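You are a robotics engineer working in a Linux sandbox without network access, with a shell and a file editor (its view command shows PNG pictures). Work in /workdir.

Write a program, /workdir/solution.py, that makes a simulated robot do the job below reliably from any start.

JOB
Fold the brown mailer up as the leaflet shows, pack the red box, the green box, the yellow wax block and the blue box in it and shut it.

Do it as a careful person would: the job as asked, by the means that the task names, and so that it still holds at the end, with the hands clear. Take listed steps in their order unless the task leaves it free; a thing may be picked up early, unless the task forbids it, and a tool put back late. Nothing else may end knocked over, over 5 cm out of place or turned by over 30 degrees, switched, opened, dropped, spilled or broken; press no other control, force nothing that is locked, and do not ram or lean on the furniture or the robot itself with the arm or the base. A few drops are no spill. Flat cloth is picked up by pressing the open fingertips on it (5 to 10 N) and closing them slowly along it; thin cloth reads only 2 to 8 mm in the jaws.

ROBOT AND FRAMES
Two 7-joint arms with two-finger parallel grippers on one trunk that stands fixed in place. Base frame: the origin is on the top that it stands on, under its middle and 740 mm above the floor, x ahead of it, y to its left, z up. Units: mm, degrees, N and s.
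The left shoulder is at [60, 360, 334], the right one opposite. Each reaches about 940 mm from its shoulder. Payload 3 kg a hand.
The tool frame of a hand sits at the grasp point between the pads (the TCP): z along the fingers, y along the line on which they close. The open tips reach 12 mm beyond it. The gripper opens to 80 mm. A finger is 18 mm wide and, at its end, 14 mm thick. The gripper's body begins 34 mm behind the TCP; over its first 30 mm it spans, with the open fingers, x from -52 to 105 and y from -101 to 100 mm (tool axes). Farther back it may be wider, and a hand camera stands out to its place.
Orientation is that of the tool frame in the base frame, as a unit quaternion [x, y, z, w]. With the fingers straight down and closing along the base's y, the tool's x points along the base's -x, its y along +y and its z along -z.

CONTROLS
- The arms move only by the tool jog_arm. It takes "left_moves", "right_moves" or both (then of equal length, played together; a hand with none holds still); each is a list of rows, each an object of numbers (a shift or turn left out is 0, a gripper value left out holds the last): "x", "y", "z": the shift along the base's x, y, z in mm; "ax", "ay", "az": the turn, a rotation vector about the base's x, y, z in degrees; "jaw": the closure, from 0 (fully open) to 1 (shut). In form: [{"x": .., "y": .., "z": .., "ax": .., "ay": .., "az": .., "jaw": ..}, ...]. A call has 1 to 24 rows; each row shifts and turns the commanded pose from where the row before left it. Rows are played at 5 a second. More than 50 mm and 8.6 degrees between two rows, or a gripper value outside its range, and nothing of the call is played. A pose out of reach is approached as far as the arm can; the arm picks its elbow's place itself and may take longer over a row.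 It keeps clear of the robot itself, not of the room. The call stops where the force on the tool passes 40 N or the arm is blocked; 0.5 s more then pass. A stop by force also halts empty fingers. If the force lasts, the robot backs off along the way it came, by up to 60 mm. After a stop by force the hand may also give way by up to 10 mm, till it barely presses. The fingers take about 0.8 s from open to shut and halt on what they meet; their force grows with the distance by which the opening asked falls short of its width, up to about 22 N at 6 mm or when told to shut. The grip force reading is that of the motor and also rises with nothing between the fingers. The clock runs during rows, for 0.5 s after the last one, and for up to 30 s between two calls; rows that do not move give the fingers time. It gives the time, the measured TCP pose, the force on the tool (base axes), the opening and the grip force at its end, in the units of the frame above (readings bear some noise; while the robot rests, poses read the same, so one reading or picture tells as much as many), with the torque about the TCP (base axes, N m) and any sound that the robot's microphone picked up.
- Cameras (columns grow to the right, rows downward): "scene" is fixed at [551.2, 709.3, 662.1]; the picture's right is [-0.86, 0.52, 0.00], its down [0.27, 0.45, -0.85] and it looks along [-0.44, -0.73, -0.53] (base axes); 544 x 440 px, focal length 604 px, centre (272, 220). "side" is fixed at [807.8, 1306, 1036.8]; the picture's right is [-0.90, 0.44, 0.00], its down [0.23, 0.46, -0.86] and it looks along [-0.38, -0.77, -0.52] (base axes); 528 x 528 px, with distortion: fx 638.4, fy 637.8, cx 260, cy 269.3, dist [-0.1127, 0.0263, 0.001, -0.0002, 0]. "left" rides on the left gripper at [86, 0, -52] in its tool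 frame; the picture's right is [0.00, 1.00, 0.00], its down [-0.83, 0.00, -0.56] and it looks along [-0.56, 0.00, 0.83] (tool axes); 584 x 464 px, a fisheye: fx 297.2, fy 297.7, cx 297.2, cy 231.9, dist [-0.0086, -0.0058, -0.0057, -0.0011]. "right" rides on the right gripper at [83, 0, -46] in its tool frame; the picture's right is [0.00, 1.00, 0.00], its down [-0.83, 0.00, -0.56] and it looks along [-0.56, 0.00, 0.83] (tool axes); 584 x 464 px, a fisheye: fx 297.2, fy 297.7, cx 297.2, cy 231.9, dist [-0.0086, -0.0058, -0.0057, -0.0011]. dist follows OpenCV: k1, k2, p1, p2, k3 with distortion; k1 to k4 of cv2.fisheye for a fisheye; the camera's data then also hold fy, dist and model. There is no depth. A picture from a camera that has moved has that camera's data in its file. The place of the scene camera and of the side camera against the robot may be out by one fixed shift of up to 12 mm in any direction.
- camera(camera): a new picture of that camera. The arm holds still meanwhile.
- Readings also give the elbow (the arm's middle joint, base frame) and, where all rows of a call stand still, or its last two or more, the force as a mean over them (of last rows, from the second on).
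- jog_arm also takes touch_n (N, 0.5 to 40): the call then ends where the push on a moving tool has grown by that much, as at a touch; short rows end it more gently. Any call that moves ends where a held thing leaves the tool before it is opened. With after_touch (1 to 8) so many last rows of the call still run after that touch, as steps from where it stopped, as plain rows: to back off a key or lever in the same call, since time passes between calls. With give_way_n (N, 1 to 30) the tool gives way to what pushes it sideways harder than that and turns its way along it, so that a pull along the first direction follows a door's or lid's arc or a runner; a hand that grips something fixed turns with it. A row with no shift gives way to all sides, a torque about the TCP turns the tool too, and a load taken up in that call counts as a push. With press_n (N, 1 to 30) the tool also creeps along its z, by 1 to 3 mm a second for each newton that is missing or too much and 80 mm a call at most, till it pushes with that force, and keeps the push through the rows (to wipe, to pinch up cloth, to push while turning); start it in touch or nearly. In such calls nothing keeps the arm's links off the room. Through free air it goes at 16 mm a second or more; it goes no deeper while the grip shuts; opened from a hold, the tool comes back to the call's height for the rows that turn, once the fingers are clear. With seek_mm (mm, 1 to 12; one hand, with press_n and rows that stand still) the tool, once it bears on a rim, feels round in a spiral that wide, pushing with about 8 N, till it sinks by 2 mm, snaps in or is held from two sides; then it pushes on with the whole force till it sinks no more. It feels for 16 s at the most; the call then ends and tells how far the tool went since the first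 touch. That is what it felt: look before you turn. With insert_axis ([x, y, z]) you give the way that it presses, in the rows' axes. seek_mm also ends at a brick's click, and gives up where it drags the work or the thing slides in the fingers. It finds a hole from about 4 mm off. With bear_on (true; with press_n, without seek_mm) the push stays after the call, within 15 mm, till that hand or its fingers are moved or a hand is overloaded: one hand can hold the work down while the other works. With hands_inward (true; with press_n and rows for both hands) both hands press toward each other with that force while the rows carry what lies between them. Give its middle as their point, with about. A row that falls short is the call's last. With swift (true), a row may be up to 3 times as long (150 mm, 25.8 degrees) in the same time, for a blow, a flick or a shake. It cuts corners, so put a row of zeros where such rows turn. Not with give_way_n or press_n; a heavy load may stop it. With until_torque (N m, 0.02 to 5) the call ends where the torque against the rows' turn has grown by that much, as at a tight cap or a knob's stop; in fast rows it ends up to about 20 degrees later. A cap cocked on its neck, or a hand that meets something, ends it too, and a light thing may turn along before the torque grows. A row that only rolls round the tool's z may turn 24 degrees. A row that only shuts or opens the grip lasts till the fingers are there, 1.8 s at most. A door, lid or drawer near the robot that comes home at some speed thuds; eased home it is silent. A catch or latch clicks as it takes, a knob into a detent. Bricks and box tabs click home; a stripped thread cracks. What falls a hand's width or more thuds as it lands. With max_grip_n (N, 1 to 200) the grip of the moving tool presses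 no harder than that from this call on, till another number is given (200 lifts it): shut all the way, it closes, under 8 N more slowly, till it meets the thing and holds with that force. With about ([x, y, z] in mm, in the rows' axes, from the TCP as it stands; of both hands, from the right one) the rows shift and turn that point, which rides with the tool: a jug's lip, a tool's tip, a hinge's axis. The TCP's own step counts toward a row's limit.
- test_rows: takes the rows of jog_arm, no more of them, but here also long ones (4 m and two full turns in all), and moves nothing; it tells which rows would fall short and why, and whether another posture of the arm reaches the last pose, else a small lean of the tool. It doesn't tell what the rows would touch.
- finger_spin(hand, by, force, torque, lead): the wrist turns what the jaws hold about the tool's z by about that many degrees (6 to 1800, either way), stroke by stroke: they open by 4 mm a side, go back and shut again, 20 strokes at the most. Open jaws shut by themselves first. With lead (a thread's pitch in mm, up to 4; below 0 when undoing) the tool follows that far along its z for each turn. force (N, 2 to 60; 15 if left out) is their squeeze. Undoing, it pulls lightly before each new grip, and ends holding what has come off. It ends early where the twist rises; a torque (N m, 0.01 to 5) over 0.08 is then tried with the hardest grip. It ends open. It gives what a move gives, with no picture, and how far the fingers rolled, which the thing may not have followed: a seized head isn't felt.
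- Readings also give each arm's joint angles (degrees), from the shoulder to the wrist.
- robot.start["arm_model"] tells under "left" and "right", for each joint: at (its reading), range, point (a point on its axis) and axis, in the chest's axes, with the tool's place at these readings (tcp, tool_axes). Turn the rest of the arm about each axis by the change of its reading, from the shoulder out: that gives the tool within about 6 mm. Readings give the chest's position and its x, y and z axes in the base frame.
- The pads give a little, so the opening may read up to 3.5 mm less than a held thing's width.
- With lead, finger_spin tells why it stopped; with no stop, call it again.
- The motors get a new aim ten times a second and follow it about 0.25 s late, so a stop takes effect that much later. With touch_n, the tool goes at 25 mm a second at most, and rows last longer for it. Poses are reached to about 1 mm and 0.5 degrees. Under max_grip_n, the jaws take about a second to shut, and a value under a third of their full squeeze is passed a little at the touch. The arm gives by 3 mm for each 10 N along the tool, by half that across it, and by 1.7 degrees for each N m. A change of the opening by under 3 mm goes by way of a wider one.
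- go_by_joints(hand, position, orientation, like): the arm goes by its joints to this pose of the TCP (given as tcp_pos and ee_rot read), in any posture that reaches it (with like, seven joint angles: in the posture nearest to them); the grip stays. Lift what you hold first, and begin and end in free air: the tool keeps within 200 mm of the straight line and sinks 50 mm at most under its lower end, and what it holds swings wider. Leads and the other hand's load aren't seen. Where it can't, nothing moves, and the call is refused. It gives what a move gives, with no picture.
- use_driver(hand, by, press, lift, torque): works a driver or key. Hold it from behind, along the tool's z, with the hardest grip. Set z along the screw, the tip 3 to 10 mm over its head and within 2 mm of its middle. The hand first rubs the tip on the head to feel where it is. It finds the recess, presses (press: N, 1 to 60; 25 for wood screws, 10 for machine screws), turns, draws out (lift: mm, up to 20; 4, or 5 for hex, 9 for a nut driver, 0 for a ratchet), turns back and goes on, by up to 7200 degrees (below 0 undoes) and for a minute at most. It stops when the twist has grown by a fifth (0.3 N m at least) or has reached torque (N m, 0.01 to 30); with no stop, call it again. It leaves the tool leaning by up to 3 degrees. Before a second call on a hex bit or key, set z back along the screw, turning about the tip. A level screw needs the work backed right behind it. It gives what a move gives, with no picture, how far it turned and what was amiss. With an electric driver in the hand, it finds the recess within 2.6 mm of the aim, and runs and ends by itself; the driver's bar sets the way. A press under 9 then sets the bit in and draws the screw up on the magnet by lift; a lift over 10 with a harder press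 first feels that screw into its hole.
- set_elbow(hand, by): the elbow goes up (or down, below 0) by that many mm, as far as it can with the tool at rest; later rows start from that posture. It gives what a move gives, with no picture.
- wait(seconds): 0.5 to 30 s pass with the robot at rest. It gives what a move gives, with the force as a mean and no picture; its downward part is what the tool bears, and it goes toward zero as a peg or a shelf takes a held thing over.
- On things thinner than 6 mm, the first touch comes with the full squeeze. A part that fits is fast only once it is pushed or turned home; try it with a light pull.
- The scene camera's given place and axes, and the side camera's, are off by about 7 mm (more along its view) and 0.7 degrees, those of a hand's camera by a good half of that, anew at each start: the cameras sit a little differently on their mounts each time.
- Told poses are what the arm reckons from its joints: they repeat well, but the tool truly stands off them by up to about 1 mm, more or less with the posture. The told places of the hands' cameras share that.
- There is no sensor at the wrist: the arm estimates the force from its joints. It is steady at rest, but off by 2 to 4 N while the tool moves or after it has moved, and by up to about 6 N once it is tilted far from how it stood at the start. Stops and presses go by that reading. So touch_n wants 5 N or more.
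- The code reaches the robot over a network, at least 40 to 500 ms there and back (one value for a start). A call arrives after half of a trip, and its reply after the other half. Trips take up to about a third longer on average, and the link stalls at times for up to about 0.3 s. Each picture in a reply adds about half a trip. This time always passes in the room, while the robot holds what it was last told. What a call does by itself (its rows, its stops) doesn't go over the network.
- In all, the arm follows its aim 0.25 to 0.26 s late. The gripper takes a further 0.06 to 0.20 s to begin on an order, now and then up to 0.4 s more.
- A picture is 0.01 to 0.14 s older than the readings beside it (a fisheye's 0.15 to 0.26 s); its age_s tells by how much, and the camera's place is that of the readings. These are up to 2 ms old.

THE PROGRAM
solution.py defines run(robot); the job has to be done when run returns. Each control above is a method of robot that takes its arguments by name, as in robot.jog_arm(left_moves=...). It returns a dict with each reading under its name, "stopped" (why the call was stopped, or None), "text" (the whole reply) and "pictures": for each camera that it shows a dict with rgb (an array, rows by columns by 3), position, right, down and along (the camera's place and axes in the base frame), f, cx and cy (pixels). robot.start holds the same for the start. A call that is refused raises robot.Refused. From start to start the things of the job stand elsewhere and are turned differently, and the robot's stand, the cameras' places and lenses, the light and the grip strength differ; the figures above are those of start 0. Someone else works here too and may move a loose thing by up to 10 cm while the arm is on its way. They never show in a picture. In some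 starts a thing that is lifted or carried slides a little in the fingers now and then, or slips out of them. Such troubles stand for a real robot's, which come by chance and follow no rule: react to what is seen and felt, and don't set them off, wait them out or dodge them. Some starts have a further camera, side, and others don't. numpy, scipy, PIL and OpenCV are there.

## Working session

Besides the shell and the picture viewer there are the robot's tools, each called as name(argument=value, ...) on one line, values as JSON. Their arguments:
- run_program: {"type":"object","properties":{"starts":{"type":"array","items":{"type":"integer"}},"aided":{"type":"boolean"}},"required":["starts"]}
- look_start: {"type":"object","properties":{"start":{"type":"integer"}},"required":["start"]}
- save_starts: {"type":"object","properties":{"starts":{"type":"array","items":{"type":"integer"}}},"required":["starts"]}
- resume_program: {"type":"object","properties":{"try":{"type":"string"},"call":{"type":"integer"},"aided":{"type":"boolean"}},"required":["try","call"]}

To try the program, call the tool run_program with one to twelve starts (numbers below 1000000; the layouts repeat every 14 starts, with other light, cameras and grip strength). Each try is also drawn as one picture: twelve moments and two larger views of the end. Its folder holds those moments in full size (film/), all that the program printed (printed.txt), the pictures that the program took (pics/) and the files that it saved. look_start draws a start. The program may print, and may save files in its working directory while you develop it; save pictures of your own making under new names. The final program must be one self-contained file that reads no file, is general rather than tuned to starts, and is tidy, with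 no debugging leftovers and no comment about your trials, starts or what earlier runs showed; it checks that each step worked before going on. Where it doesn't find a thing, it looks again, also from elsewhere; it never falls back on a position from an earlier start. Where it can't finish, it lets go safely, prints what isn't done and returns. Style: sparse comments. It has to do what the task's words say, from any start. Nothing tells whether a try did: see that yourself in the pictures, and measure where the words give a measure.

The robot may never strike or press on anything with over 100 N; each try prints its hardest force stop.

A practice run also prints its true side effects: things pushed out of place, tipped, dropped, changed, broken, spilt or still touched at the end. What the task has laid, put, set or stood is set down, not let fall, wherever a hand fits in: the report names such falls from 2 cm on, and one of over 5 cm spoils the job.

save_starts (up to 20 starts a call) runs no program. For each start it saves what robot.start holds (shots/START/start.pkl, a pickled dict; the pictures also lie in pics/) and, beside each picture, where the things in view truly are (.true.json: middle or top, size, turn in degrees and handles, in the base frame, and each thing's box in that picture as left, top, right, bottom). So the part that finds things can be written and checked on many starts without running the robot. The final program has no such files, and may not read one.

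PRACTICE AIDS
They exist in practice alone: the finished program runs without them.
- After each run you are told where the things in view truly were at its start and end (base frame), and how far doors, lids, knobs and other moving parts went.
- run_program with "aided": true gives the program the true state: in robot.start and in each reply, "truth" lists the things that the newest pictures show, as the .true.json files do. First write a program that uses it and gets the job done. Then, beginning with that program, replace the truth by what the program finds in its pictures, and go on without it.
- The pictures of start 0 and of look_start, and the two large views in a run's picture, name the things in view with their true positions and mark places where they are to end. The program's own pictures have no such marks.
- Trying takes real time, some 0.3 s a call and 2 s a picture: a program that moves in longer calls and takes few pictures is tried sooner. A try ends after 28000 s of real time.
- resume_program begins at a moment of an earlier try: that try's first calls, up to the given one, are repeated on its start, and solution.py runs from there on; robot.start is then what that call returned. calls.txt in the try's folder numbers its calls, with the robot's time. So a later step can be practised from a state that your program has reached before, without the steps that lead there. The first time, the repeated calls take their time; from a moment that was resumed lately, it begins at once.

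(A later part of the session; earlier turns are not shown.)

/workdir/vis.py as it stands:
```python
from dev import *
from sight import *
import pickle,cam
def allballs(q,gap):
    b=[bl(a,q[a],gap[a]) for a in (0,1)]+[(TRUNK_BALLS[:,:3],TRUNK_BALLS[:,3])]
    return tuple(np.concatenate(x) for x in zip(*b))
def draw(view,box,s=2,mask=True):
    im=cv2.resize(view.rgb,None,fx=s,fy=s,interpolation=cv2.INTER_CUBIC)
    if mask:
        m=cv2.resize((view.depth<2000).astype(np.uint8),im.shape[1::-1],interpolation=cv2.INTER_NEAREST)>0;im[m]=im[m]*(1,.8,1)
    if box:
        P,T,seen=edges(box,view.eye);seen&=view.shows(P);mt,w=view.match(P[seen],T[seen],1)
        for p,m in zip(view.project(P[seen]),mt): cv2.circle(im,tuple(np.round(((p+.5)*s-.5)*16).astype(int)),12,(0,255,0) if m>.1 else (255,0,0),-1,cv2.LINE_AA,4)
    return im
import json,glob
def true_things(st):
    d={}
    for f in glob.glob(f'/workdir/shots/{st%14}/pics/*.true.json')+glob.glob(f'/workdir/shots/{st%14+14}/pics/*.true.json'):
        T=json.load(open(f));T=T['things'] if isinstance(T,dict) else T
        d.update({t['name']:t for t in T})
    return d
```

```bash
cd /workdir && cat strokes.py
```

```text
from sight import *


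# ---------------------------------------------------------------- strokes

# Paths of the hands in the mailer's frame, as lists of (position, rotation, opening).
FRONT, BACK = vec(0, -HALF_V, CARD / 2), vec(0, HALF_V, CARD / 2)
UPRIGHT, HELD, TUCKED, WINGS_IN, PALM = 89, 86, 106, 149, 33
PINCHED = {"front": {"front": HELD}, "tuck": {"back": 94, "lid": -4, "tuck": 0}}
SLOTS = {"red box": (-43, -43), "green box": (-1, -27), "yellow wax block": (14, 10), "blue box": (47, 47)}

FRONT_LIFT = [(0, 0, -0.4, 0), (0, 0, 0.8, 6), (10, 0, 0, 7), (20, 0, 0, 7.5), (30, 0, 0, 7.5),
              (40, 0, 0, 7), (50, 0, 0, 6.5)]
FRONT_PUSH = [(28, 28, 10, 6), (45, 28, 14, 5), (60, 26, 14, 4), (75, 24, 13, 2), (90, 24, 11, 0), (105, 27, 10, 0),
              (120, 30, 9, 0), (135, 30, 9, 0), (149, 30, 9, 0)]
FRONT_SCOOP = [(-8, 45, 12, -14), (-8, 45, 12, 2), (10, 40, 12, 4)]
FRONT_CATCH = [(12, 25, 4, -12), (12, 25, 4, 4)]
LID_LIFT = [(0, 0, (-1.4, -0.4), (-3.5, 0)), (0, 0, (-0.7, 0.3), (1, 4.5)), (3, 0, (0, 0.3), (1.5, 5)),
            (4.5, 0, (10, 0.3), (1.5, 5)), (4.5, 0, (10, 0.3), 5), (4.5, 0, (10, 0.3), (5, 1.5)), (5, 0, 11, (5, 1.5)),
            (7, 0, 11, 5), (14, 0, 11, 4.5), (22, 1, 11, 4), (30, 4, 11, 4), (40, 9, 11, 4), (50, 14, 11, 4),
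            (58, 19, 11, 4), (64.5, 24, 11, 4)]
LID_SCOOP = [(-6, 270, 45), (-6, 218, 45), (15, 214, 48), (30, 212, 50), (45, 212, 50), (60, 212, 52), (75, 213, 56)]
LID_PUSH = [(90, 213, 60), (101, 213, 64)]
BACK_PUSH = [(90, 212, 64), (78, 212, 64), (73, 139, 64), (65, 91, 64), (57, 62, 63), (57, 55, 62), (75, 55, 60),
             (95, 55, 60), (115, 55, 60), (135.5, 55, 60)]
LID_LEAVE = [(91, 62, 60), (78, 122, 64), (72, 215, 64), (66, 285, 50)]
SIDE_LIFT = [(2, 0, 8, 0), (2, 0, 8, 5), (7, 0, 8, 5)] + [(a, a / 10, 8, 5) for a in range(14, 99, 12)]
EAR_FRONT = [(a, 43, 30, 0, 0, 60) for a in (-20, 10, 40, 70, 95, 120, 140)]
EAR_BACK = [(-14, 54, 20, 20, 18, 0), (0, 49, 20, 20, 18, 0), (25, 48, 20, 18, 10, 0), (50, 48, 24, 15, 2, 0),
            (75, 46, 32, 10, 0, 10), (100, 45, 34, 8, 0, 30), (125, 43, 35, 8, 0, 50), (150, 42, 35, 8, 4, 60)]
ROLL_UP = [(28, 5, 1, 56, 0, 8, 48), (44, 6, 2, 48, 0, 8, 48), (58, 14, 8, 48, 0, 8, 48), (76, 18, 10, 45, 0, 8, 48),
           (90, 26, 10, 44, 0, 10, 48), (90, 42, 14, 44, 0, 12, 48)]
ROLL_IN = [(90, 60, 14, 44, 0, 12, 48), (90, 76, 13, 44, 0, 12, 46), (90, 88, 22, 34, 0, 12, 46),
           (90, 94, 32, 34, 0, 12, 42), (90, 97, 48, 37, -6, 12, 34), (90, 97, 62, 39, -12, 12, 30)]
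WING = [(0, 0, 0, 0, 0), (0, 0, 0, 0, 0), (20, 20, 0, 0, 0), (40, 40, 0, 0, 0), (60, 60, 0, 0, 0), (66, 50, 15, 0.2, 0),
        (78, 28, 35, 0.6, 0), (98, 0, 45, 1, 0)] + [(98, 0, 45, 1, f) for f in (0.01, 0.2, 0.4, 0.6, 0.8, 1)]


def heading(a):
    return vec(cos(a), sin(a), 0)


def raised(pose, by):
    return pose[0] + by * UP, pose[1], pose[2]


def moved(path, by):
    return [(p + by, R, g) for p, R, g in path]


def from_above(path, by):
    return [raised(path[0], by)] + path


def sided(path, side):
    """A path on the +u side, mirrored for the other one."""
    m = vec(side, 1, 1)
    return [(p * m, R * np.outer(m, vec(1, side, 1)), g) for p, R, g in path]


def pressing(u, v, R):
    """The open fingertips come down on the flat card."""
    below = -R[2, 2] * TIP + abs(R[2, 0]) * 9 + abs(R[2, 1]) * 48
    return from_above([(vec(u, v, CARD - 1.5 + below), R, 80)], 90)


def pinching(panel, u, camera):
    if panel == "tuck":
        return vec(u, HALF_V - 4, 231), hand(camera), 0
    return vec(u, -HALF_V - 3.4, 46 + abs(u) / 18), turn(0, 90 - HELD) @ hand(camera, u / 8, 0), 0


def leading(grip, places):
    return [Mailer(*place).path([pinching(*grip)])[0] for place in places]


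def flap_path(crease, out, length, table, gap):
    """Carries a flap on the fingers' flanks; rows are angle, lean, and overlap and squeeze of both fingers or each."""
    o, path = heading(out), []

    def ray(a):
        return cos(a) * o + sin(a) * UP

    for angle, lean, overlap, squeeze in table:
        R = hand(out + 180, lean, out)
        corners = (crease + length * ray(angle) + CARD / 2 * ray(angle - 90) - np.outer(squeeze, ray(angle))
                   - np.outer(overlap, ray(max(angle, 90 - lean))) + np.outer((-1, 1), (gap / 2 + 4) * R[:, 1]))
        R = Rot.from_rotvec(np.cross(R[:, 1], unit(corners[1] - corners[0]))).as_matrix() @ R
        path.append((corners.mean(0) - R @ vec(9, 0, TIP), R, gap))
    return path


def edge_lift(path, out):
    return [moved(path, 8 * heading(out) + z * UP)[0] for z in (60, 3)] + path


def pokes(u, table):
    """The fingertips behind the back wall and lid; rows are angle, radius and lean."""
    return [(vec(u, HALF_V + radius * cos(angle), radius * sin(angle)) - hand(-90, lean, 90) @ vec(9, 0, TIP),
             hand(-90, lean, 90), 40) for angle, radius, lean in table]


def lid_catch(u, chord):
    """Takes up a lid that already slopes."""
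    rows = [(chord - 1, 14, 12, -10), (chord - 1, 14, 12, 4)]
    rows += [row for row in ((45, 26, 14, 5), (60, 42, 22, 4), (75, 54, 30, 2)) if row[0] > chord + 3]
    return flap_path(BACK + (u, 0, 0), 90, 243.5, rows, 40)


def ear_path(end, side, wall):
    """The inner finger sweeps an ear round; rows are angle, radius, height, two leans and opening."""
    e, path = (1 if end == "back" else -1), []
    for angle, radius, height, lean, forward, gap in EAR_BACK if end == "back" else EAR_FRONT:
        H, n = turn(0, forward) @ hand(-90, lean, 0), heading(-e * (angle + 90))
        tip = vec(99.5, e * HALF_V, height) + radius * heading(-e * angle)
        tip -= n * (CARD / 2 + 9 * abs(n @ H[:, 0]) + 6 * abs(n @ H[:, 1]))
        tip[1] += e * 42 * cos(wall) / sin(wall) * np.interp(angle, (0, 50), (1, 0))
        path.append((tip - (6 + gap / 2) * H[:, 1] - TIP * H[:, 2], H, gap))
    lead = [vec(22, -25, 45), vec(22, 0, 0)] if end == "back" else [vec(0, 0, 50)]
    return sided([moved(path, by)[0] for by in lead] + path + path[-2:-5:-1] + [raised(path[-4], 70)], side)


def side_lift(side):
    path = flap_path(vec(side * HALF_U, -34, 9), 90 - 90 * side, 134, SIDE_LIFT, 0)
    return edge_lift([(p, R @ turn(2, 180), g) for p, R, g in path], 90 - 90 * side)


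def roll_path(side, table):
    """The inner finger rolls the side flap over; rows are its three bends, where it bears, leans and opening."""
    path = []
    for outer, rim, inner, reach, lean, forward, gap in table:
        R, t = Mailer(0, 0, 0, {("outer", 1): outer, ("rim", 1): rim, ("inner", 1): inner}).frames()["inner", 1]
        H, bend = turn(0, forward) @ hand(-90, lean, 0), outer + rim + inner + lean
        if bend < 90:
            corner = t + R @ vec(234.5, 0, -CARD / 2) + (61.5 - reach) * H[:, 2]
        else:
            corner = t + R @ vec(173 + reach, 0, -CARD / 2)
        path.append((corner - (13 * (bend < 180) + gap / 2) * H[:, 1] - TIP * H[:, 2], H, gap))
    return sided(path, side)


def hook_path(box):
    """One finger draws the lid forward by its wing till the back wall stands upright."""
    H, path, now = hand(0, 15, -90), [], box.angles["back"]
    for back, behind, above in ((now, 22, 70), (now, 22, 0), (max(now, 80), 0, 0), (UPRIGHT, 0, 0)):
        edge = box.put((0, 0, 0)).bent({"back": back, "lid": box.angles["lid"] + 2}).point(("wing", 1), 126, 231)
        path.append((edge + vec(9, behind + 3, above) - H @ vec(0, -40, TIP - 24), H, 80))
    return path


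def backstop():
    return [(vec(u, -22, z), hand(180, 20, -90), 70) for u, z in ((-128, 105), (-128, 52), (-115, 52))]


def picking(block, camera, lean):
    """The open hand comes down over a good, leaning along it."""
    R = hand(block.yaw + camera, lean, block.yaw)
    return [(block.middle + block.size[2] / 2 * UP - above * R[:, 2], R, block.size[1] + 18) for above in (90, 30)]


def packing(u):
    return [(vec(u, 3, z), hand(-90), 0) for z in (105, 42)]


def lid_frame(box, slope):
    """The lid's hinge and axes (across, out of its back, along it) when it points `slope` degrees up from the back."""
    back = box.angles["back"]
    return vec(0, HALF_V + 63 * cos(back), CARD / 2 + 63 * sin(back)), turn(0, slope - 90)


def tuck_point(box, slope, bend, along, out=0.0):
    hinge, L = lid_frame(box, slope)
    return hinge + L @ (123.5 * UP + turn(0, bend) @ vec(0, out, along))


def tuck_twist(box, camera):
    """Pinches the tuck flap and starts its crease, bearing down on the lid so that the mailer stays put."""
    now = box.angles["back"] + box.angles["lid"], box.angles["tuck"]
    return [(tuck_point(box, slope, bend, along) - down * UP, turn(0, slope + bend - 90) @ hand(camera), gap)
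            for slope, bend, along, down, gap in ((*now, 100, 0, 60), (*now, 44, 0, 60), (*now, 44, 0, 0), (*now, 44, 0, 0),
                                                  (78, 4, 44, 3, 0), (78, 22, 44, 4, 0), (78, 40, 44, 4, 0),
                                                  (78, 58, 44, 4, 0), (78, 43, 44, 2, 0), (81, 29, 44, 0, 0),
                                                  (81, 29, 44, 0, 60), (81, 29, 95, 0, 60))]


def tuck_push(box, camera):
    """The underside of the hand pushes the tuck flap's edge toward the lid's hinge."""
    slope, bend, path = box.angles["back"] + box.angles["lid"], box.angles["tuck"], []
    for b, above in [(bend, 30), (bend, 4)] + [(b, 0) for b in np.linspace(bend, TUCKED, 6)[1:]]:
        H = hand(camera, max(slope + 0.3 * b - 93, slope + b - 176), -90)
        edge = tuck_point(box, slope, b, 57, CARD / 2)
        path.append((edge + above * UP - H @ vec(0, -58 * cos(camera), -PALM), H, 0))
    return path


def wing_path(box, side):
    """Twists a wing in, goes on pushing it with the rear finger and carries the lid down by it."""
    start, path = box.angles["back"] + box.angles["lid"], []
    for bend, twist, gap, level, down in WING:
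        hinge, L = lid_frame(box, start + down * (WINGS_IN - start))
        H = turn(0, level * -22 + (1 - level) * (start - 90)) @ hand(-twist, 25 - 3 * level, -twist)
        corner = hinge + L @ (vec(92, 0, 86) + 33 * heading(-bend) + CARD / 2 * heading(90 - bend) * (gap > 0))
        path.append((corner - 5 * (down > 0) * UP - H @ vec(-9, -gap / 2, TIP), H, gap))
    p, H, _ = path[0]
    return sided([(p - 60 * H[:, 2], H, 50), (p, H, 50)] + path, side)


def closing_path(box, camera):
    """One finger on the lid and one on the tuck flap lead that down behind the front wall."""
    now = box.angles["back"] + box.angles["lid"], box.angles["tuck"]
    path = []
    for slope, bend in [*np.linspace(now, (140, 70), 3), (147, 104), (155, 106), (163, 104), (168, 0), (176, 0)]:
        hinge, L = lid_frame(box, slope)
        rear = hinge + L @ vec(0, CARD / 2, 70)
        span = rear - tuck_point(box, slope, bend, 30, CARD / 2) if bend else vec(0, 80, 0)
        H = turn(0, np.degrees(np.arctan2(span[2], span[1]))) @ hand(camera)
        path.append((rear - span / 2 - TIP * H[:, 2], H, np.linalg.norm(span)))
    return moved(path[:1], -60 * path[0][1][:, 2]) + path


class Station:
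    """A step's needs: the states that the mailer goes through, and scenes of (arm, path) played one after the other."""

    def __init__(self, box, scenes, states=({},), borne=(), overhanging=()):
        self.boxes, self.scenes = [box.bent(state) for state in states], scenes
        self.borne, self.overhanging = borne, overhanging

    def room(self, place, enough=-20):
        """The least room that the card and the arms have with the mailer at this place."""
        box = self.boxes[0].put(place)
        least = min([state.put(place).room() + 6 for state in self.boxes]
                    + [Bench.edge + 8 - box.at(*point)[0] for point in self.borne]
                    + [box.at(*point)[0] - Bench.edge for point in self.overhanging])
        things = cKDTree(box.cloud()) if least > enough and len(self.boxes) == 1 else None
        for scene in self.scenes:
            others = None
            for arm, path in scene:
                ways = postures(arm, box.path(path), others, things) if least > enough else []
                if not ways:
                    return -99
                least, (c, r, _) = min(least, ways[0][0]), body(arm, ways[0][1][-1:], 3)
                others = c[0], r
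        return least

    def best(self, wish, swing):
        """A roomy place near the wish, and its room."""
        def cost(shift):
            return np.linalg.norm(shift * (1, 1, 2.5)) / 20

        def better(best, shift):
            enough = best[0] + cost(shift)
            room = min(14, self.room(wish + shift, enough)) if enough < 14 else -99
            return (room - cost(shift), shift) if room > enough else best

        best = reduce(better, sorted(np.mgrid[-60:46:15, -45:76:15, -swing:swing + 1:6].reshape(3, -1).T, key=cost), (-20, 0 * UP))
        for step in (8, 8, 4, 4):
            best = reduce(better, best[1] + step * vec((1, 0, 0), (-1, 0, 0), (0, 1, 0), (0, -1, 0)), best)
        if best[0] + cost(best[1]) < -2:
            raise Failed("there is no room to work on the mailer")
        return wish + best[1], best[0] + cost(best[1])
```

```bash
cd /workdir && sed -n 1,300p job.py
```

```text
from strokes import *


# ---------------------------------------------------------------- the job

class Job:
    def __init__(self, robot):
        self.arms, self.box, self.goods = Arms(robot), None, {}
        self.mounts, self.grips, self.doubts = [np.zeros(6), np.zeros(6)], {}, []

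    # ---- looking

    def views(self, *arms):
        self.arms.wait(0.5)
        parts = self.arms.balls(NEAR), self.arms.balls(FAR), (TRUNK_BALLS[:, :3], TRUNK_BALLS[:, 3])
        balls = [np.concatenate(part) for part in zip(*parts)]
        return [View(self.arms.picture(arm), self.mounts[arm], balls) for arm in arms or (NEAR, FAR)]

    def look(self, bends=()):
        """Checks the mailer's place and bends, of which the given ones are new."""
        self.box = self.box.bent(dict(bends))
        box = recognise(self.box, self.views(), self.doubts)
        if box is None:
            raise Failed("the mailer isn't seen where it should be")
        self.box = box

    def overview(self, x):
        for arm in (NEAR, FAR):
            self.go(arm, [(vec(x, 190 if arm == FAR else -190, 400), hand(0), 80)])
        return self.views()

    def survey(self):
        """Finds the mailer and what bounds the work, and sets the hand cameras true on the flat blank."""
        self.arms.together([[(vec(*p[:2], 410), R, g), (vec(420, y, 410), R, g)]
                            for (p, R, g), y in zip(self.arms.aim, (-220, 220))], speed=200)
        for x in (340, 340, 280, 280):
            views = self.overview(x)
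            self.box = recognise(Mailer(130, -160, 90), views, reach=140, swing=180)
            if self.box:
                break
            self.arms.mirror()
        else:
            raise Failed("the mailer isn't found")
        facing_leaflet = survey_leaflet(views)
        for arm, headings in ((NEAR, (0, 60, 180)), (FAR, (0, 90, 180))):
            self.stand_by(1 - arm)
            for a in headings:
                self.go(arm, *([(vec(*p) + 50 * heading(a), hand(a), 80)]
                               for p in ((170, -130, 220), (200, -90, 240), (230, -60, 260), (260, -60, 320))))
                views += self.views(arm)
        self.box = refine(self.box, views, (5, 4, 3, 3, 2, 2, 1.5, 1, 1), 0.1, self.mounts)
        if support(self.box, views)[1] < 0.6:
            self.mounts = [np.zeros(6), np.zeros(6)]
            raise Failed("the pictures of the mailer don't agree")
        self.box.place[2] = wrap(self.box.place[2])
        if not facing_leaflet:
            survey_edge(views[2:])
        self.note_goods(views[:2])
        survey_board(views[FAR], self.goods)

    def note_goods(self, views, names=GOODS):
        for name in names:
            self.goods[name] = max((find_good(view, name) for view in views), key=lambda option: option[0])[1]

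    def find_mailer(self):
        """Looks for the mailer afresh, from above."""
        for x in (340, 280, 400):
            box = recognise(self.box, self.overview(x), self.doubts, 126, 45)
            if box:
                self.box = box
                for arm in (NEAR, FAR):
                    self.stand_by(arm)
                return
        raise Failed("the mailer isn't found")

    # ---- moving about

    def go(self, arm, *paths, sweeping=False):
        self.arms.things = cKDTree(self.box.cloud()) if self.box else None
        return self.arms.approach(arm, *paths, sweeping=sweeping)

    def approach(self, arm, *paths, sweeping=False):
        """Brings the hand to the start of one of the mailer's paths, and looks again unless that is held."""
        path = paths[self.go(arm, *map(self.box.path, paths), sweeping=sweeping)]
        if not (self.grips or self.arms.pressing):
            self.confirm()
        return self.box.path(path)

    def confirm(self):
        was = self.box.place
        self.look()
        if np.linalg.norm((self.box.place - was) * (1, 1, 2)) > 15:
            raise Failed("the mailer has moved")

    def stand_by(self, arm):
        pose = (vec(370, 300, 290), hand(60, 15, 60), 60) if arm == FAR else (vec(370, -520, 300), hand(-65, 15, -65), 60)
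        if np.linalg.norm(self.arms.aim[arm][0] - pose[0]) > 5:
            self.go(arm, [pose])

    def descend(self, arm, pose, slow):
        self.arms.move(arm, [raised(pose, slow + 6), raised(pose, slow)], speed=150)
        self.arms.move(arm, [pose], speed=7, jolts=2)

    def hold(self, path, force):
        self.stand_by(NEAR)
        self.descend(FAR, self.approach(FAR, path)[1], 5)
        self.arms.press(FAR, force)

    def lift(self, arm, by=120):
        self.arms.move(arm, [raised(self.arms.aim[arm], by)], speed=150, undo=False)
        if self.arms.pressing.pop(arm, None):
            self.arms.aim[arm] = (*self.arms.pose(arm), self.arms.aim[arm][2])

    def release(self, arm, by=100):
        self.arms.shift(arm, 0 * UP, max(60, self.arms.aim[arm][2]), max_grip_n=200)
        self.grips.pop(arm, None)
        self.lift(arm, by)

    def withdraw(self):
        """Opens both hands and takes them up, the higher one first."""
        for arm in sorted((NEAR, FAR), key=lambda arm: -self.arms.aim[arm][0][2]):
            try:
                self.release(arm, np.clip(340 - self.arms.aim[arm][0][2], 0, 110))
            except Failed as why:
                print(f"While withdrawing, {why}.")

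    # ---- moving the mailer

    def drag(self, goal):
        """One stroke that slides the flat mailer under the fingertips, which slip as they go."""
        shift, yaw = (goal - self.box.place) * (1, 1, 0), self.box.place[2]
        shift = unit(shift) * min(130, np.linalg.norm(shift) * 1.3) @ turn(2, yaw)
        if self.box.chord() > 3:
            spots = [(u, 40, hand(-90, 10, 90)) for u in (0, -12, -24, 12)]
        else:
            spots = [(0, v, hand(a - yaw, 10, 40 - yaw)) for v in ((115, 60) if sin(yaw) < 0 else (0, -35, -95)) for a in (40, 220)]
        self.stand_by(NEAR)
        strokes = [moved(pressing(*spot), -UP) for spot in spots]
        path = self.approach(FAR, *(stroke + moved(stroke[::-1], shift) for stroke in strokes))
        self.descend(FAR, path[1], 6)
        self.arms.move(FAR, path[2:3], speed=16, jolts=8, undo=False)
        self.lift(FAR, 100)
        self.look()

    def pinch(self, arm, grips, places):
        """Pinches the front wall or the tuck flap, which sets it upright; returns the places that it can be led to."""
        panel = grips[0][0]

        def taking(grip):
            p, R, _ = pinching(*grip)
            edge = self.box.local(self.box.point(panel, p[0], -112 if panel == "front" else 300))
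            return self.box.path([(edge + 60 * UP, R, 60), (edge, R, 60), (p, R, 30), (p, R, 0), (p, R, 0)])

        options = [(grip, part) for part in (places, places[:len(places) * 2 // 3 + 1]) for grip in grips]
        paths = [taking(grip) + leading(grip, part) for grip, part in options]
        grip, part = options[self.go(arm, *(path + [raised(path[-1], 100)] for path in paths), sweeping=True)]
        self.confirm()
        self.arms.move(arm, taking(grip))
        if not 0.3 < self.arms.gap(arm) < 8:
            raise Failed("the mailer wasn't gripped")
        self.grips[arm], self.box = grip, self.box.bent(PINCHED[panel])
        return part

    def unpinch(self, arm):
        """Lets go of the front wall, which is rocked off a pad that it clings to."""
        p, R, _ = self.arms.aim[arm]
        for _ in range(3):
            self.arms.move(arm, [(p, R, 60)])
            self.look()
            if abs(self.box.local(p)[1] + HALF_V + CARD) < 20:
                break
            self.arms.move(arm, [(p, R @ turn(0, a), 26) for a in (0, 25, -25, 0)])
        self.release(arm, 110)

    def steer(self, goal, handle, holder, grip):
        """Leads the mailer toward the goal by the handle, and lets go unless that is the holder's wanted grip."""
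        free = {panel: self.box.angles[panel] for panel in PINCHED[handle]}
        places = self.box.bent(PINCHED[handle]).way(goal)
        if not self.grips:
            short = grip and abs(goal[2] - self.box.place[2]) < 45
            arm, grips = (holder, [grip]) if short else (FAR, [(handle, u, a) for u in (-40, 40) for a in (0, 180)])
            self.stand_by(1 - arm)
            places = self.pinch(arm, grips, places)
        (arm, held), = self.grips.items()
        self.stand_by(1 - arm)
        self.arms.move(arm, leading(held, places), speed=70, spin=35 if handle == "front" else 20, jolts=2)
        self.box = self.box.put(places[-1])
        if (arm, held) == (holder, grip):
            self.look()
        elif handle == "front":
            self.unpinch(arm)
        else:
            self.release(arm)
            self.look(free)

    def bring(self, wish, station, holder=None, grip=None, near=20):
        """Slides the mailer to a good place near the wish; the holder, if any, is left with that grip on it."""
        handle = "front" if self.box.angles["front"] > 50 else "tuck" if self.box.angles["back"] > 58 else None
        wish = vec(*wish[:2], wish[2] if handle else self.box.place[2])
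        if np.abs(wish - self.box.place).max() < near and station.room(self.box.place) > 10:
            goal, room = self.box.place, 10
        else:
            goal, room = station.best(wish, 30 if handle else 0)
        for _ in range(9):
            there = np.abs(goal - self.box.place).max() < near and station.room(self.box.place) > min(6, room / 2, room - 2)
            if there and self.grips == ({holder: grip} if grip else {}):
                return
            if handle:
                self.steer(goal, handle, holder, grip)
            else:
                self.drag(goal)
        raise Failed("the mailer doesn't slide into place")

    def present(self, side, wish, paths, scenes=(), borne=()):
        """Has one arm hold the front wall while the other can follow the paths on that side; returns that one."""
        worker, grip = FAR if side > 0 else NEAR, ("front", -70 * side, 90 + 90 * side)
        holding = 1 - worker, from_above([pinching(*grip)], 70)
        station = Station(self.box, [[holding, (worker, path)] for path in paths] + list(scenes), [PINCHED["front"]], borne)
        self.bring(wish, station, 1 - worker, grip, 60)
        return worker

    # ---- folding

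    def expect(self, panel, least, most=180):
        if not least <= self.box.angles[panel] <= most:
            name = panel if isinstance(panel, str) else panel[0]
            raise Failed(f"the {name} panel is bent by {self.box.angles[panel]:.0f} degrees")

    def crease(self, arm, path, seconds, flat=True):
        """Feels for the bench and a flap's edge, lifts the flap by that edge and lets it spring back."""
        above, beside, *path = self.box.path(path)
        out = unit((beside[0] - path[0][0]) * (1, 1, 0))
        self.arms.move(arm, [above])
        self.descend(arm, beside, 2)
        if flat:
            self.arms.move(arm, [raised(beside, -5)], speed=5, jolts=2)
            path = moved(path, UP * (self.arms.pose(arm)[0][2] + 0.4 - path[0][0][2]))
            self.arms.move(arm, moved(path[:1], 8 * out))
        if self.arms.move(arm, moved(path[:1], 8 * out) + moved(path[:1], -8 * out), speed=7, jolts=2, touch_n=5):
            raise Failed("an edge of the mailer wasn't felt")
        path = moved(path, out * ((self.arms.pose(arm)[0] - path[0][0]) @ out))
        self.arms.move(arm, path[:2], speed=8, jolts=2)
        self.arms.move(arm, path[2:], speed=25, jolts=3)
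        self.arms.wait(seconds)
        self.arms.move(arm, moved(path[-1:], 8 * out + 12 * UP) + moved(path[-1:], 40 * out + 15 * UP))

    def front_wall(self):
        overhangs = Bench.edge < 340
        hold = pressing(80, 10, hand(-90, 12, 90))
        lift = [] if overhangs else edge_lift(flap_path(FRONT - (16, 0, 0), -90, 62.5, FRONT_LIFT, 70), -90)
        rows = (FRONT_SCOOP if overhangs else FRONT_CATCH) + FRONT_PUSH
        push = from_above(flap_path(FRONT - (56, 0, 0), -90, 62.5, rows, 70), 70 if overhangs else 15)
        push += push[-2:-7:-1] + moved(push[-6:-5], vec(0, -25, 70))
        station = Station(self.box, [[(FAR, hold), (NEAR, lift + push)]], [{}, {"front": 90}, {"front": 145}],
                          overhanging=[(u, -108, 0) for u in (-100, -10) if overhangs])
        self.bring((Bench.edge - 62, -165, 90) if overhangs else (215, -165, 102), station, near=12)
        self.hold(hold, 20)
        self.approach(NEAR, lift + push)
        for _ in range(3 if lift else 0):
            if self.box.angles["front"] < 15:
                self.crease(NEAR, lift, 2)
                self.look({"front": 22})
        self.expect("front", 15 if lift else -5)
        path = self.box.path(push)
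        self.arms.move(NEAR, path[:2])
        self.arms.move(NEAR, path[2:-6], speed=35, jolts=3)
        self.arms.wait(15)
        self.arms.move(NEAR, path[-6:], speed=80)
        self.lift(FAR)
        self.look({"front": 87, ("front ear", 1): -10, ("front ear", -1): -10})
        self.expect("front", 78)

    def start_lid(self):
        """Lifts a lid that lies on the bench, so that it keeps a slope."""
        hold = pressing(0, 38, hand(-90, 6, 90))
        lift = edge_lift(flap_path(BACK, 90, 243.5, LID_LIFT, 48), 90)
        self.bring((85, -155, -90), Station(self.box, [[(FAR, hold), (NEAR, lift)]], [{}, {"back": 20}, {"back": 50}]), near=12)
        self.hold(hold, 18)
        self.approach(NEAR, lift)
        self.crease(NEAR, lift, 10)
        self.look({"back": 26, "lid": 4})
        if self.box.chord() < 12:
            raise Failed("the lid didn't come up")

    def back_wall(self):
        overhangs = Bench.edge < 340
        if not overhangs and self.box.chord() < 12:
            self.start_lid()
        hold = pressing(-15, -40, hand(-90, 12, -90)) if overhangs else pressing(0, -34, hand(-90, 3, -90))
        up = (pokes(-25, LID_SCOOP) if overhangs else lid_catch(-25, self.box.chord())) + pokes(-25, LID_PUSH)
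        up, push, leave = from_above(up, 80 if overhangs else 30), pokes(-25, BACK_PUSH), pokes(-25, LID_LEAVE)
        station = Station(self.box, [[(FAR, hold), (NEAR, up + push + leave)]], [{}, {"back": 45}, {"back": 135, "lid": -30}],
                          overhanging=[(u, 270, 0) for u in (-60, 10) if overhangs])
        self.bring((225, -130, 222) if overhangs else (140, -160, -90), station, near=12)
        self.hold(hold, 18)
        path = self.approach(NEAR, up + push + leave, sweeping=True)
        self.arms.move(NEAR, path[:len(up)], speed=70, jolts=3)
        self.arms.wait(5)
        self.arms.move(NEAR, self.box.path(push), speed=45, jolts=3)
        self.arms.wait(15)
```

```bash
cd /workdir && sed -n 300,520p job.py; cat dev.py; cat lg.py; cat s_dev.py
```

```text
        self.arms.wait(15)
        self.arms.move(NEAR, self.box.path(leave))
        self.lift(FAR)
        self.look({"back": 75, "lid": -12})
        self.expect("back", 62)

    def ears(self, side):
        paths = {(end + " ear", side): ear_path(end, side, wall) for end, wall in (("front", HELD), ("back", self.box.angles["back"]))}
        arm = self.present(side, (280, -180, 94) if side > 0 else (250, -60, 108), paths.values())
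        for ear, path in paths.items():
            if self.box.angles[ear] < 70:
                path = self.approach(arm, path)
                self.arms.move(arm, path[:-4], speed=60, jolts=2)
                self.arms.wait(5)
                self.arms.move(arm, path[-4:])
                self.look({ear: 83})
                self.expect(ear, 70)

    def side_wall(self, side):
        path = side_lift(side)
        arm = self.present(side, (280, -180, 94) if side > 0 else (260, -105, 112), [path])
        self.approach(arm, path)
        heel = vec(-side * (HALF_U if self.box.angles["outer", -side] > 10 else 236), 0, 0)
        (p, R, g), tilt = pinching(*self.grips[1 - arm]), turn(1, -side * np.degrees(12 / (236 + abs(heel[0]))))
        level = self.arms.aim[1 - arm]
        self.arms.move(1 - arm, self.box.path([(heel + tilt @ (p - heel), tilt @ R, g)]))
        try:
            self.crease(arm, path, 6, flat=False)
        finally:
            self.arms.move(1 - arm, [level], speed=15)
        self.look({("outer", side): 48, ("rim", side): 6})
        self.expect(("outer", side), 36)

    def first_roll(self):
        roll, hook = from_above(roll_path(-1, ROLL_UP + ROLL_IN), 55), hook_path(self.box)
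        self.present(-1, (260, -105, 112), [roll], [[(FAR, hook), (NEAR, roll)]], [(-HALF_U, 0, 0)])
        self.roll_up(NEAR, -1)
        self.unpinch(FAR)
        self.arms.move(FAR, self.approach(FAR, hook), speed=60)
        self.look({"back": 85})
        self.roll_in(NEAR, -1)
        self.arms.shift(FAR, 20 * heading(self.box.place[2] + 90))
        self.lift(FAR, 70)
        self.check_roll(-1)

    def second_roll(self):
        roll = from_above(roll_path(1, ROLL_UP + ROLL_IN), 55)
        self.bring((280, -90, 100), Station(self.box, [[(NEAR, backstop()), (FAR, roll)]], borne=[(HALF_U, 0, 0)]), near=60)
        self.stand_by(FAR)
        self.arms.move(NEAR, self.approach(NEAR, backstop()))
        self.roll_up(FAR, 1)
        self.arms.shift(NEAR, -15 * heading(self.box.place[2]))
        self.look()
        self.roll_in(FAR, 1)
        self.lift(NEAR)
        self.check_roll(1)

    def roll_up(self, arm, side):
        path = self.approach(arm, from_above(roll_path(side, ROLL_UP + ROLL_IN), 55))
        self.arms.move(arm, path[:len(ROLL_UP) + 1], speed=50, jolts=2)
        self.box = self.box.bent({(panel, side): bend for panel, bend in
                                  (("outer", 90), ("rim", 45), ("inner", 12), ("front ear", 90), ("back ear", 90))})

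    def roll_in(self, arm, side):
        """Rolls the inner wall down, then pinches both walls and rocks them till the tabs click."""
        self.arms.heard = ""
        self.arms.move(arm, self.box.path(roll_path(side, ROLL_IN)), speed=25)
        self.arms.shift(arm, 0 * UP, 0)
        for lean in (1, -16, 1, -20, 1, -20):
            R = self.box.path(sided([(UP, turn(0, 12) @ hand(-90, lean, 0), 0)], side))[0][1]
            self.arms.move(arm, [(self.arms.aim[arm][0], R, 0)], spin=12)
            if "click" in self.arms.heard:
                break
        self.release(arm, 70)

    def check_roll(self, side):
        self.look({("outer", side): 90, ("rim", side): 80, ("inner", side): 100})
        if "click" not in self.arms.heard:
            raise Failed("the tabs didn't click")

    # ---- packing

    def turn_round(self):
        box, bent = self.box, self.box.bent({"tuck": 60})
        scenes = [[(NEAR, packing(-43) + packing(47))], [(NEAR, wing_path(bent, 1)), (FAR, wing_path(bent, -1))]]
        self.bring((235, -42, -80), Station(box, scenes, borne=[(0, 70, 0)]))

    def hover(self, name):
        """Brings the open hand over the good and returns its path down, or None if that lies in the mailer."""
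        grasps = [(camera, lean) for lean in (0, -10, 10, -20) for camera in (180, 0)]
        for vantage in ((170, 160), (170, 160), (260, 40), (260, -140), (120, 200), (260, 200)):
            block = self.goods[name]
            if block is None:
                self.go(NEAR, *([(vec(*vantage, 300), hand(a), 80)] for a in (0, -45, 45)))
            else:
                grasp = grasps[self.go(NEAR, *(picking(block, *grasp) for grasp in grasps))]
            self.note_goods(self.views(NEAR), [name])
            now = self.goods[name]
            if now and self.inside(now):
                return None
            if block and now:
                now.yaw = block.yaw + wrap(now.yaw - block.yaw, 180)
                if np.linalg.norm(now.middle - block.middle) < 22 and abs(now.yaw - block.yaw) < 12:
                    return picking(now, *grasp)
        raise Failed(f"the {name} isn't found")

    def inside(self, block):
        u, v, z = self.box.local(block.middle)
        return abs(u) < 85 and abs(v) < 55 and z < 50

    def pack(self, name):
        self.go(FAR, [(vec(70, 735, 190), hand(270), 80)])
        pick = self.hover(name)
        if pick is None:
            return
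        width, (first, last) = self.goods[name].size[1], SLOTS[name]
        self.arms.move(NEAR, pick + moved(pick[1:], 29 * pick[1][1][:, 2]), speed=120)
        self.arms.shift(NEAR, 0 * UP, 0, max_grip_n=15)
        self.arms.shift(NEAR, -90 * pick[1][1][:, 2])
        self.check_held(name)
        path = self.approach(NEAR, packing(first))
        self.check_held(name)
        self.arms.move(NEAR, path, speed=70)
        self.arms.shift(NEAR, -14 * UP, speed=7, touch_n=6)
        self.arms.shift(NEAR, 2 * UP)
        self.arms.shift(NEAR, (last - first) * heading(self.box.place[2]), speed=25)
        self.arms.shift(NEAR, 0 * UP, width + 5, max_grip_n=200)
        self.lift(NEAR, 110)
        self.note_goods(self.views(NEAR), [name])
        if not (self.goods[name] and self.inside(self.goods[name])):
            raise Failed(f"the {name} isn't seen in the mailer")

    def check_held(self, name):
        if abs(self.arms.gap(NEAR) - self.goods[name].size[1]) > 6:
            self.goods[name] = None
            raise Failed(f"the {name} isn't in the hand")

    # ---- shutting

    def bend_tuck(self):
        if self.box.angles["tuck"] < 18:
            path = self.approach(NEAR, *(tuck_twist(self.box, camera) for camera in (0, 180)))
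            self.arms.move(NEAR, path[:4], speed=60)
            self.arms.move(NEAR, path[4:8], speed=40, spin=25)
            self.arms.wait(3)
            self.arms.move(NEAR, path[8:], speed=80)
            self.look({"tuck": 27})
            self.expect("tuck", 18)
        path = self.approach(NEAR, *(tuck_push(self.box, camera) for camera in (0, 180)))
        self.arms.move(NEAR, path, speed=30)
        self.arms.wait(6)
        self.arms.move(NEAR, path[-2::-1], speed=60)
        self.look({"tuck": 60})
        self.expect("tuck", 50)

    def wings_in(self):
        paths = [self.approach(arm, wing_path(self.box, side)) for arm, side in ((NEAR, 1), (FAR, -1))]
        self.arms.together(paths)
        self.arms.wait(10)
        away = 40 * heading(self.box.place[2] + 90) + 110 * UP
        self.arms.together([[(p + 25 * R[:, 0] + by, R, g) for by in (20 * UP, away)] for p, R, g in self.arms.aim], speed=100)
        self.look({("wing", 1): 80, ("wing", -1): 80, "lid": 25, "back": 90})
        for side in (1, -1):
            self.expect(("wing", side), 70)

    def shut(self):
        self.stand_by(FAR)
        path = self.approach(NEAR, *(closing_path(self.box, camera) for camera in (180, 0)), sweeping=True)
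        self.arms.move(NEAR, path, speed=30, jolts=2)
        self.arms.shift(NEAR, -14 * UP, speed=6, touch_n=15)
        self.arms.wait(10)
        self.lift(NEAR)
        self.look({"lid": 90, "tuck": 89, ("wing", 1): 89, ("wing", -1): 89})
        self.expect("lid", 84)

    # ---- the whole

    def steps(self):
        """Each step's name, its action, and the panels that it bends."""
        lid, wings = ["back", "lid"], [("wing", 1), ("wing", -1)]
        walls = [("raising the front wall", self.front_wall, ["front"]), ("raising the back wall", self.back_wall, lid)]
        steps = walls if self.box is None or sin(self.box.place[2]) > 0 else walls[::-1]
        for s in (1, -1):
            steps += [("folding a pair of ears in", partial(self.ears, s), [("front ear", s), ("back ear", s)]),
                      ("raising a side wall", partial(self.side_wall, s), [("outer", s)])]
        steps += [("rolling a side wall in", roll, [("outer", s), ("rim", s), ("inner", s)])
                  for s, roll in ((-1, self.first_roll), (1, self.second_roll))]
        steps += [("turning the mailer for packing", self.turn_round, [])]
        steps += [(f"packing the {name}", partial(self.pack, name), []) for name in GOODS]
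        return steps + [("bending the tuck flap", self.bend_tuck, ["tuck"]), ("bending the wings in", self.wings_in, ["lid"] + wings),
                        ("shutting the lid", self.shut, ["lid", "tuck"])]

    def achieve(self, name, action, doubts):
        self.doubts = doubts
        for tries_left in (3, 2, 1, 0):
            try:
                return action()
            except Failed as why:
                if not tries_left:
                    raise
                print(f"While {name}, {why}; trying again.")
                self.withdraw()
                if action != self.survey:
                    self.find_mailer()

    def work(self):
        steps = self.steps()
        try:
            self.achieve("surveying the bench", self.survey, [])
            steps = self.steps()
            while steps:
                self.achieve(*steps[0])
                del steps[0]
            print("The mailer is folded, packed and shut.")
        except (Failed, self.arms.robot.Refused) as why:
            print(f"Stopped: {why}. Not done: {', '.join(dict.fromkeys(step[0] for step in steps))}.")
        self.withdraw()


def run(robot):
    Job(robot).work()
import job
from job import *
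import time,os,pickle,json,glob,sight
np.set_printoptions(precision=1,suppress=True,linewidth=200)
TN={'front wall':'front','back wall':'back','lid':'lid','tuck flap':'tuck'}
SN={'front ear':'front ear','back ear':'back ear','outer wall':'outer','wall top':'rim','inner wall':'inner','lid wing':'wing'}
def key(n,mirror):
    n=n[13:]
    if n in TN: return TN[n]
    s,r=n.split(' ',1);return SN[r],(1 if s=='right' else -1)*(-1 if mirror else 1)
def short(k): return k if isinstance(k,str) else (k[0][0]+'e' if 'ear' in k[0] else k[0])+'+-'[k[1]<0]
def angs(a): return ' '.join(f'{short(k)}={v:.0f}' for k,v in a.items() if abs(v)>1.5)
OUT=None
def note(*a):
    global OUT
    OUT=OUT or open('notes.txt','a');print(*a,file=OUT,flush=True)
class Spy:
    def __init__(s,r): s._r=r;s.start=r.start;s.Refused=r.Refused;s.things={};s.n=0;s.last=r.start;s.take(r.start);s.calls=[]
    def take(s,r):
        T=r.get('truth')
        if T is not None: s.things.update({t['name']:t for t in (T['things'] if isinstance(T,dict) else T)})
    def __getattr__(s,m):
        def f(**k):
            s.n+=1
            try: r=getattr(s._r,m)(**k)
            except s.Refused as e: note('  !refused',s.n,m,str(e)[:200],*[np.round(k[x]) for x in ('position','like') if x in k]);raise
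            s.take(r)
            s.calls.append((s.n,m,k,{a:b for a,b in r.items() if a not in('pictures','truth')}))
            ex=[l.split('; the commanded')[0].replace(' (the readings are from after the stop)','').replace('the force on the tool passed its limit','force')[:170] for l in r['text'].split('\n') if l and not l.startswith(('t:','left_','right_','left joints','right joints','chest','stops so','taken')) and 'as was asked' not in l]
            if ex: note('  !',s.n,m,ex)
            return r
        return f
def bl(arm,q,g=80):
    c,r,_=body(arm,np.array(q,float)[None],g);return c[0],r
def allballs(q,gap):
    b=[bl(a,q[a],gap[a]) for a in (0,1)]+[(TRUNK_BALLS[:,:3],TRUNK_BALLS[:,3])]
    return tuple(np.concatenate(x) for x in zip(*b))
ROWS={0:(179,-.01),1:(145,.03),2:(210,-.18),3:(196,-.06),4:(212,-.05),5:(154,.13),6:(165,.11),7:(197,.03),8:(187,-.06),9:(205,-.12),10:(188,-.06),11:(184,.14),12:(198,-.16),13:(188,0)}
PLACES={0:(142,-195,87),2:(174,-150,71),3:(184,-149,98),5:(155,-180,72),6:(192,-155,100),7:(155,-145,81),8:(127,-164,81),9:(174,-145,95),10:(200,-164,100),11:(178,-129,61),13:(128,-183,80),1:(134,-179,-99),4:(50,-169,-96),12:(42,-193,-88)}
def setenv(L):
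    Bench.leaflet={1:(449,-158,1),4:(427,-63,-11),12:(415,-135,14.4)}.get(L,(900,0,0));Bench.board=(ROWS[L][0]-76,ROWS[L][1]);Bench.edge=700 if L in(1,4,12) else 303
def true_things(st):
    d={}
    for f in glob.glob(f'/workdir/shots/{st%14}/pics/*.true.json')+glob.glob(f'/workdir/shots/{st%14+14}/pics/*.true.json'):
        T=json.load(open(f));T=T['things'] if isinstance(T,dict) else T
        d.update({t['name']:t for t in T})
    return d
def true_block(t,flip): return Block(t['size'],vec(*t['centre'])*flip,(t['yaw']*flip[1])%180)
class D(Job):
    """use: what is taken from the truth ('box', 'goods')"""
    def __init__(s,robot,use=('box','goods'),check=False):
        r=Spy(robot);s.aided=bool(r.things) or 'left_tcp_pos' not in r.start or not r.start.get('pictures')
        if 'left_tcp_pos' not in r.start: r.start=r.wait(seconds=.5)
        super().__init__(r);s.use=use;s.log=[];s.pics=[];s.cam='side';s.shown={};s.check=check
        s.start=int(os.getcwd().split('start')[1].split('_')[0].split('/')[0])
        job.recognise=s.recognise;job.find_good=s.find_good
        w=s.arms.wait
        def wait(t):
            w(t)
            if t>1.5: s.say('  held',s.true());s.show(0);s.show(1)
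        s.arms.wait=wait
    def true(s):
        A=s.arms
        try: A.robot.camera(camera=s.cam)
        except A.robot.Refused: s.cam='scene';A.robot.camera(camera=s.cam)
        T=A.robot.things;mir=A.flip[1]<0
        if not T: return s.box
        t=T['brown mailer'];ref=s.box.place[2] if s.box else 0
        a={key(n,mir):t['now'] for n,t in T.items() if 'now' in t and 'mailer' in n}
        m=Mailer(t['centre'][0],t['centre'][1]*A.flip[1],wrap((180-t['yaw'] if mir else t['yaw'])-ref)+ref,a);m.tilt=t['tilt']
        return m
    def say(s,tag,m):
        ch={k:v for k,v in m.angles.items() if abs(v-s.shown.get(k,0))>1.5};s.shown.update(ch)
        note(f'#{s.arms.robot.n} t{s.arms.reading["t"]:.0f}',tag,m.place,f'tilt{m.tilt}' if getattr(m,'tilt',0) else '',' '.join(f'{short(k)}={v:.0f}' for k,v in ch.items()))
    def show(s,arm):
        A=s.arms;p=A.pose(arm)[0]
        if p[2]<260: note('      ','NF'[arm],s.box.local(p),'err',p-A.aim[arm][0],'F',A.force(arm),'q',A.joints(arm).round().astype(int),'gap',A.gap(arm))
    def views(s,*arms):
        V=super().views(*arms);A=s.arms
        for k,(v,a) in enumerate(zip(V,arms or (0,1))):
            v.id=len(s.pics);s.pics.append(dict(arm=a,n=A.robot.n-len(V)+k+1,name=A.names[a],pic={k:x for k,x in v.picture.items() if k!='rgb'},png=cv2.imencode('.png',v.rgb)[1],q=[A.joints(a) for a in (0,1)],gap=[A.gap(a) for a in (0,1)],pose=[A.pose(a) for a in (0,1)]))
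        return V
    def recognise(s,guess,views,doubts=(),reach=35,swing=12,**k):
        import inspect
        tag='/'.join(f.function for f in inspect.stack()[1:6] if f.function not in('look','achieve','work','run','confirm','<module>','go_on'))
        t=s.true();s.say(tag,t);t0=time.process_time()
        s.log.append(dict(kind='box',tag=tag,n=s.arms.robot.n,guess=guess,views=[v.id for v in views],doubts=doubts,reach=reach,swing=swing,true=t,k=k))
        if 'box' in s.use and swing<180 and not s.check: return t
        b=sight.recognise(guess,views,doubts,reach,swing,**k)
        if b is None: note('    saw NONE')
        elif s.arms.robot.things: note('    saw',np.r_[b.place[:2]-t.place[:2],wrap(b.place[2]-t.place[2])],angs({k:b.angles[k]-t.angles[k] for k in PANELS if abs(b.angles[k]-t.angles[k])>2.5}),np.round(support(b,views),2).tolist(),f'{time.process_time()-t0:.1f}s')
        else: s.say('    saw',b)
        return t if 'box' in s.use and swing<180 else b
    def find_good(s,view,name,*a,**k):
        T=s.arms.robot.things;t=true_block(T[name],s.arms.flip) if name in T else None
        s.log.append(dict(kind='good',n=s.arms.robot.n,name=name,view=view.id,true=T.get(name),box=s.box,a=a,k=k))
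        if t: note('    good',name,t.middle,s.box.local(t.middle),T[name]['yaw'],T[name]['tilt'])
        if 'goods' in s.use: return 1,t
        m,b=sight.find_good(view,name,*a,**k)
        note('    saw',round(m,2),b and ((b.middle-t.middle,round(wrap(b.yaw-t.yaw,180),1)) if t else b.middle))
        return m,b
    def achieve(s,name,*a):
        note('==',name,s.arms.robot.n);super().achieve(name,*a)
        if 'survey' in name: note('bench',Bench.leaflet,Bench.board,Bench.edge,s.box.place,*s.mounts)
        s.save()
    def withdraw(s):
        import sys;note('WITHDRAW',sys.exc_info()[1]);super().withdraw()
    states={}
    def save(s):
        A=s.arms
        s.states[A.robot.n]=pickle.dumps(dict(box=s.box,goods=s.goods,mounts=s.mounts,grips=s.grips,aim=A.aim,pressing=A.pressing,flip=A.flip,names=A.names,bench=(Bench.leaflet,Bench.board,Bench.edge),things=A.robot.things))
        pickle.dump(dict(log=s.log,pics=s.pics,calls=A.robot.calls,mounts=s.mounts,flip=A.flip,states=s.states,bench=(Bench.leaflet,Bench.board,Bench.edge)),open('log.pkl','wb'))
    def restore(s,run,n):
        d=pickle.loads(pickle.load(open(f'/workdir/runs/{run}/log.pkl','rb'))['states'][n]);A=s.arms
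        s.box,s.goods,s.mounts,s.grips,A.aim,A.pressing,A.flip,A.names,(Bench.leaflet,Bench.board,Bench.edge),A.robot.things=d.values();A.robot.n+=n
    def go_on(s,first,last=99):
        steps=s.steps()
        if Bench.edge>400 and steps[0][1]==s.front_wall or Bench.edge<400 and steps[0][1]!=s.front_wall: steps[:2]=steps[1::-1]
        try:
            for st in steps[first:last]: s.achieve(*st)
        except Failed as e: print('FAILED',e)
        finally: s.save()
from dev import *
from vis import draw
class Log:
    def __init__(s,run):
        s.run=run;s.d=pickle.load(open(f'/workdir/runs/{run}/log.pkl','rb'));s.log=s.d['log'];s.mounts=s.d['mounts'];s.flip=s.d['flip'];s.cache={}
        s.boxes=[e for e in s.log if e['kind']=='box'];s.goods=[e for e in s.log if e['kind']=='good'];s.env()
    def env(s): Bench.leaflet,Bench.board,Bench.edge=s.d['bench']
    def view(s,i):
        if i not in s.cache:
            if len(s.cache)>12: s.cache.clear()
            p=s.d['pics'][i];s.cache[i]=View({**p['pic'],'rgb':cv2.imdecode(p['png'],1)},s.mounts[p['arm']],allballs(p['q'],p['gap']))
        return s.cache[i]
    def views(s,e): return [s.view(i) for i in e['views']]
    def at(s,n): return [e for e in s.boxes if e['n']==n][0]
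def out(name,ims,cols=2):
    h,w=max(a.shape[0] for a in ims),max(a.shape[1] for a in ims);S=np.zeros((h*((len(ims)+cols-1)//cols),w*cols,3),np.uint8)
    for i,a in enumerate(ims): S[i//cols*h:i//cols*h+a.shape[0],i%cols*w:i%cols*w+a.shape[1]]=a
    cv2.imwrite(f'/workdir/v/{name}.png',S[...,::-1])
import sys;sys.path.insert(0,'/workdir')
from dev import *
def run(robot):
    j=D(robot)
    try: j.work()
    finally: j.save()
```

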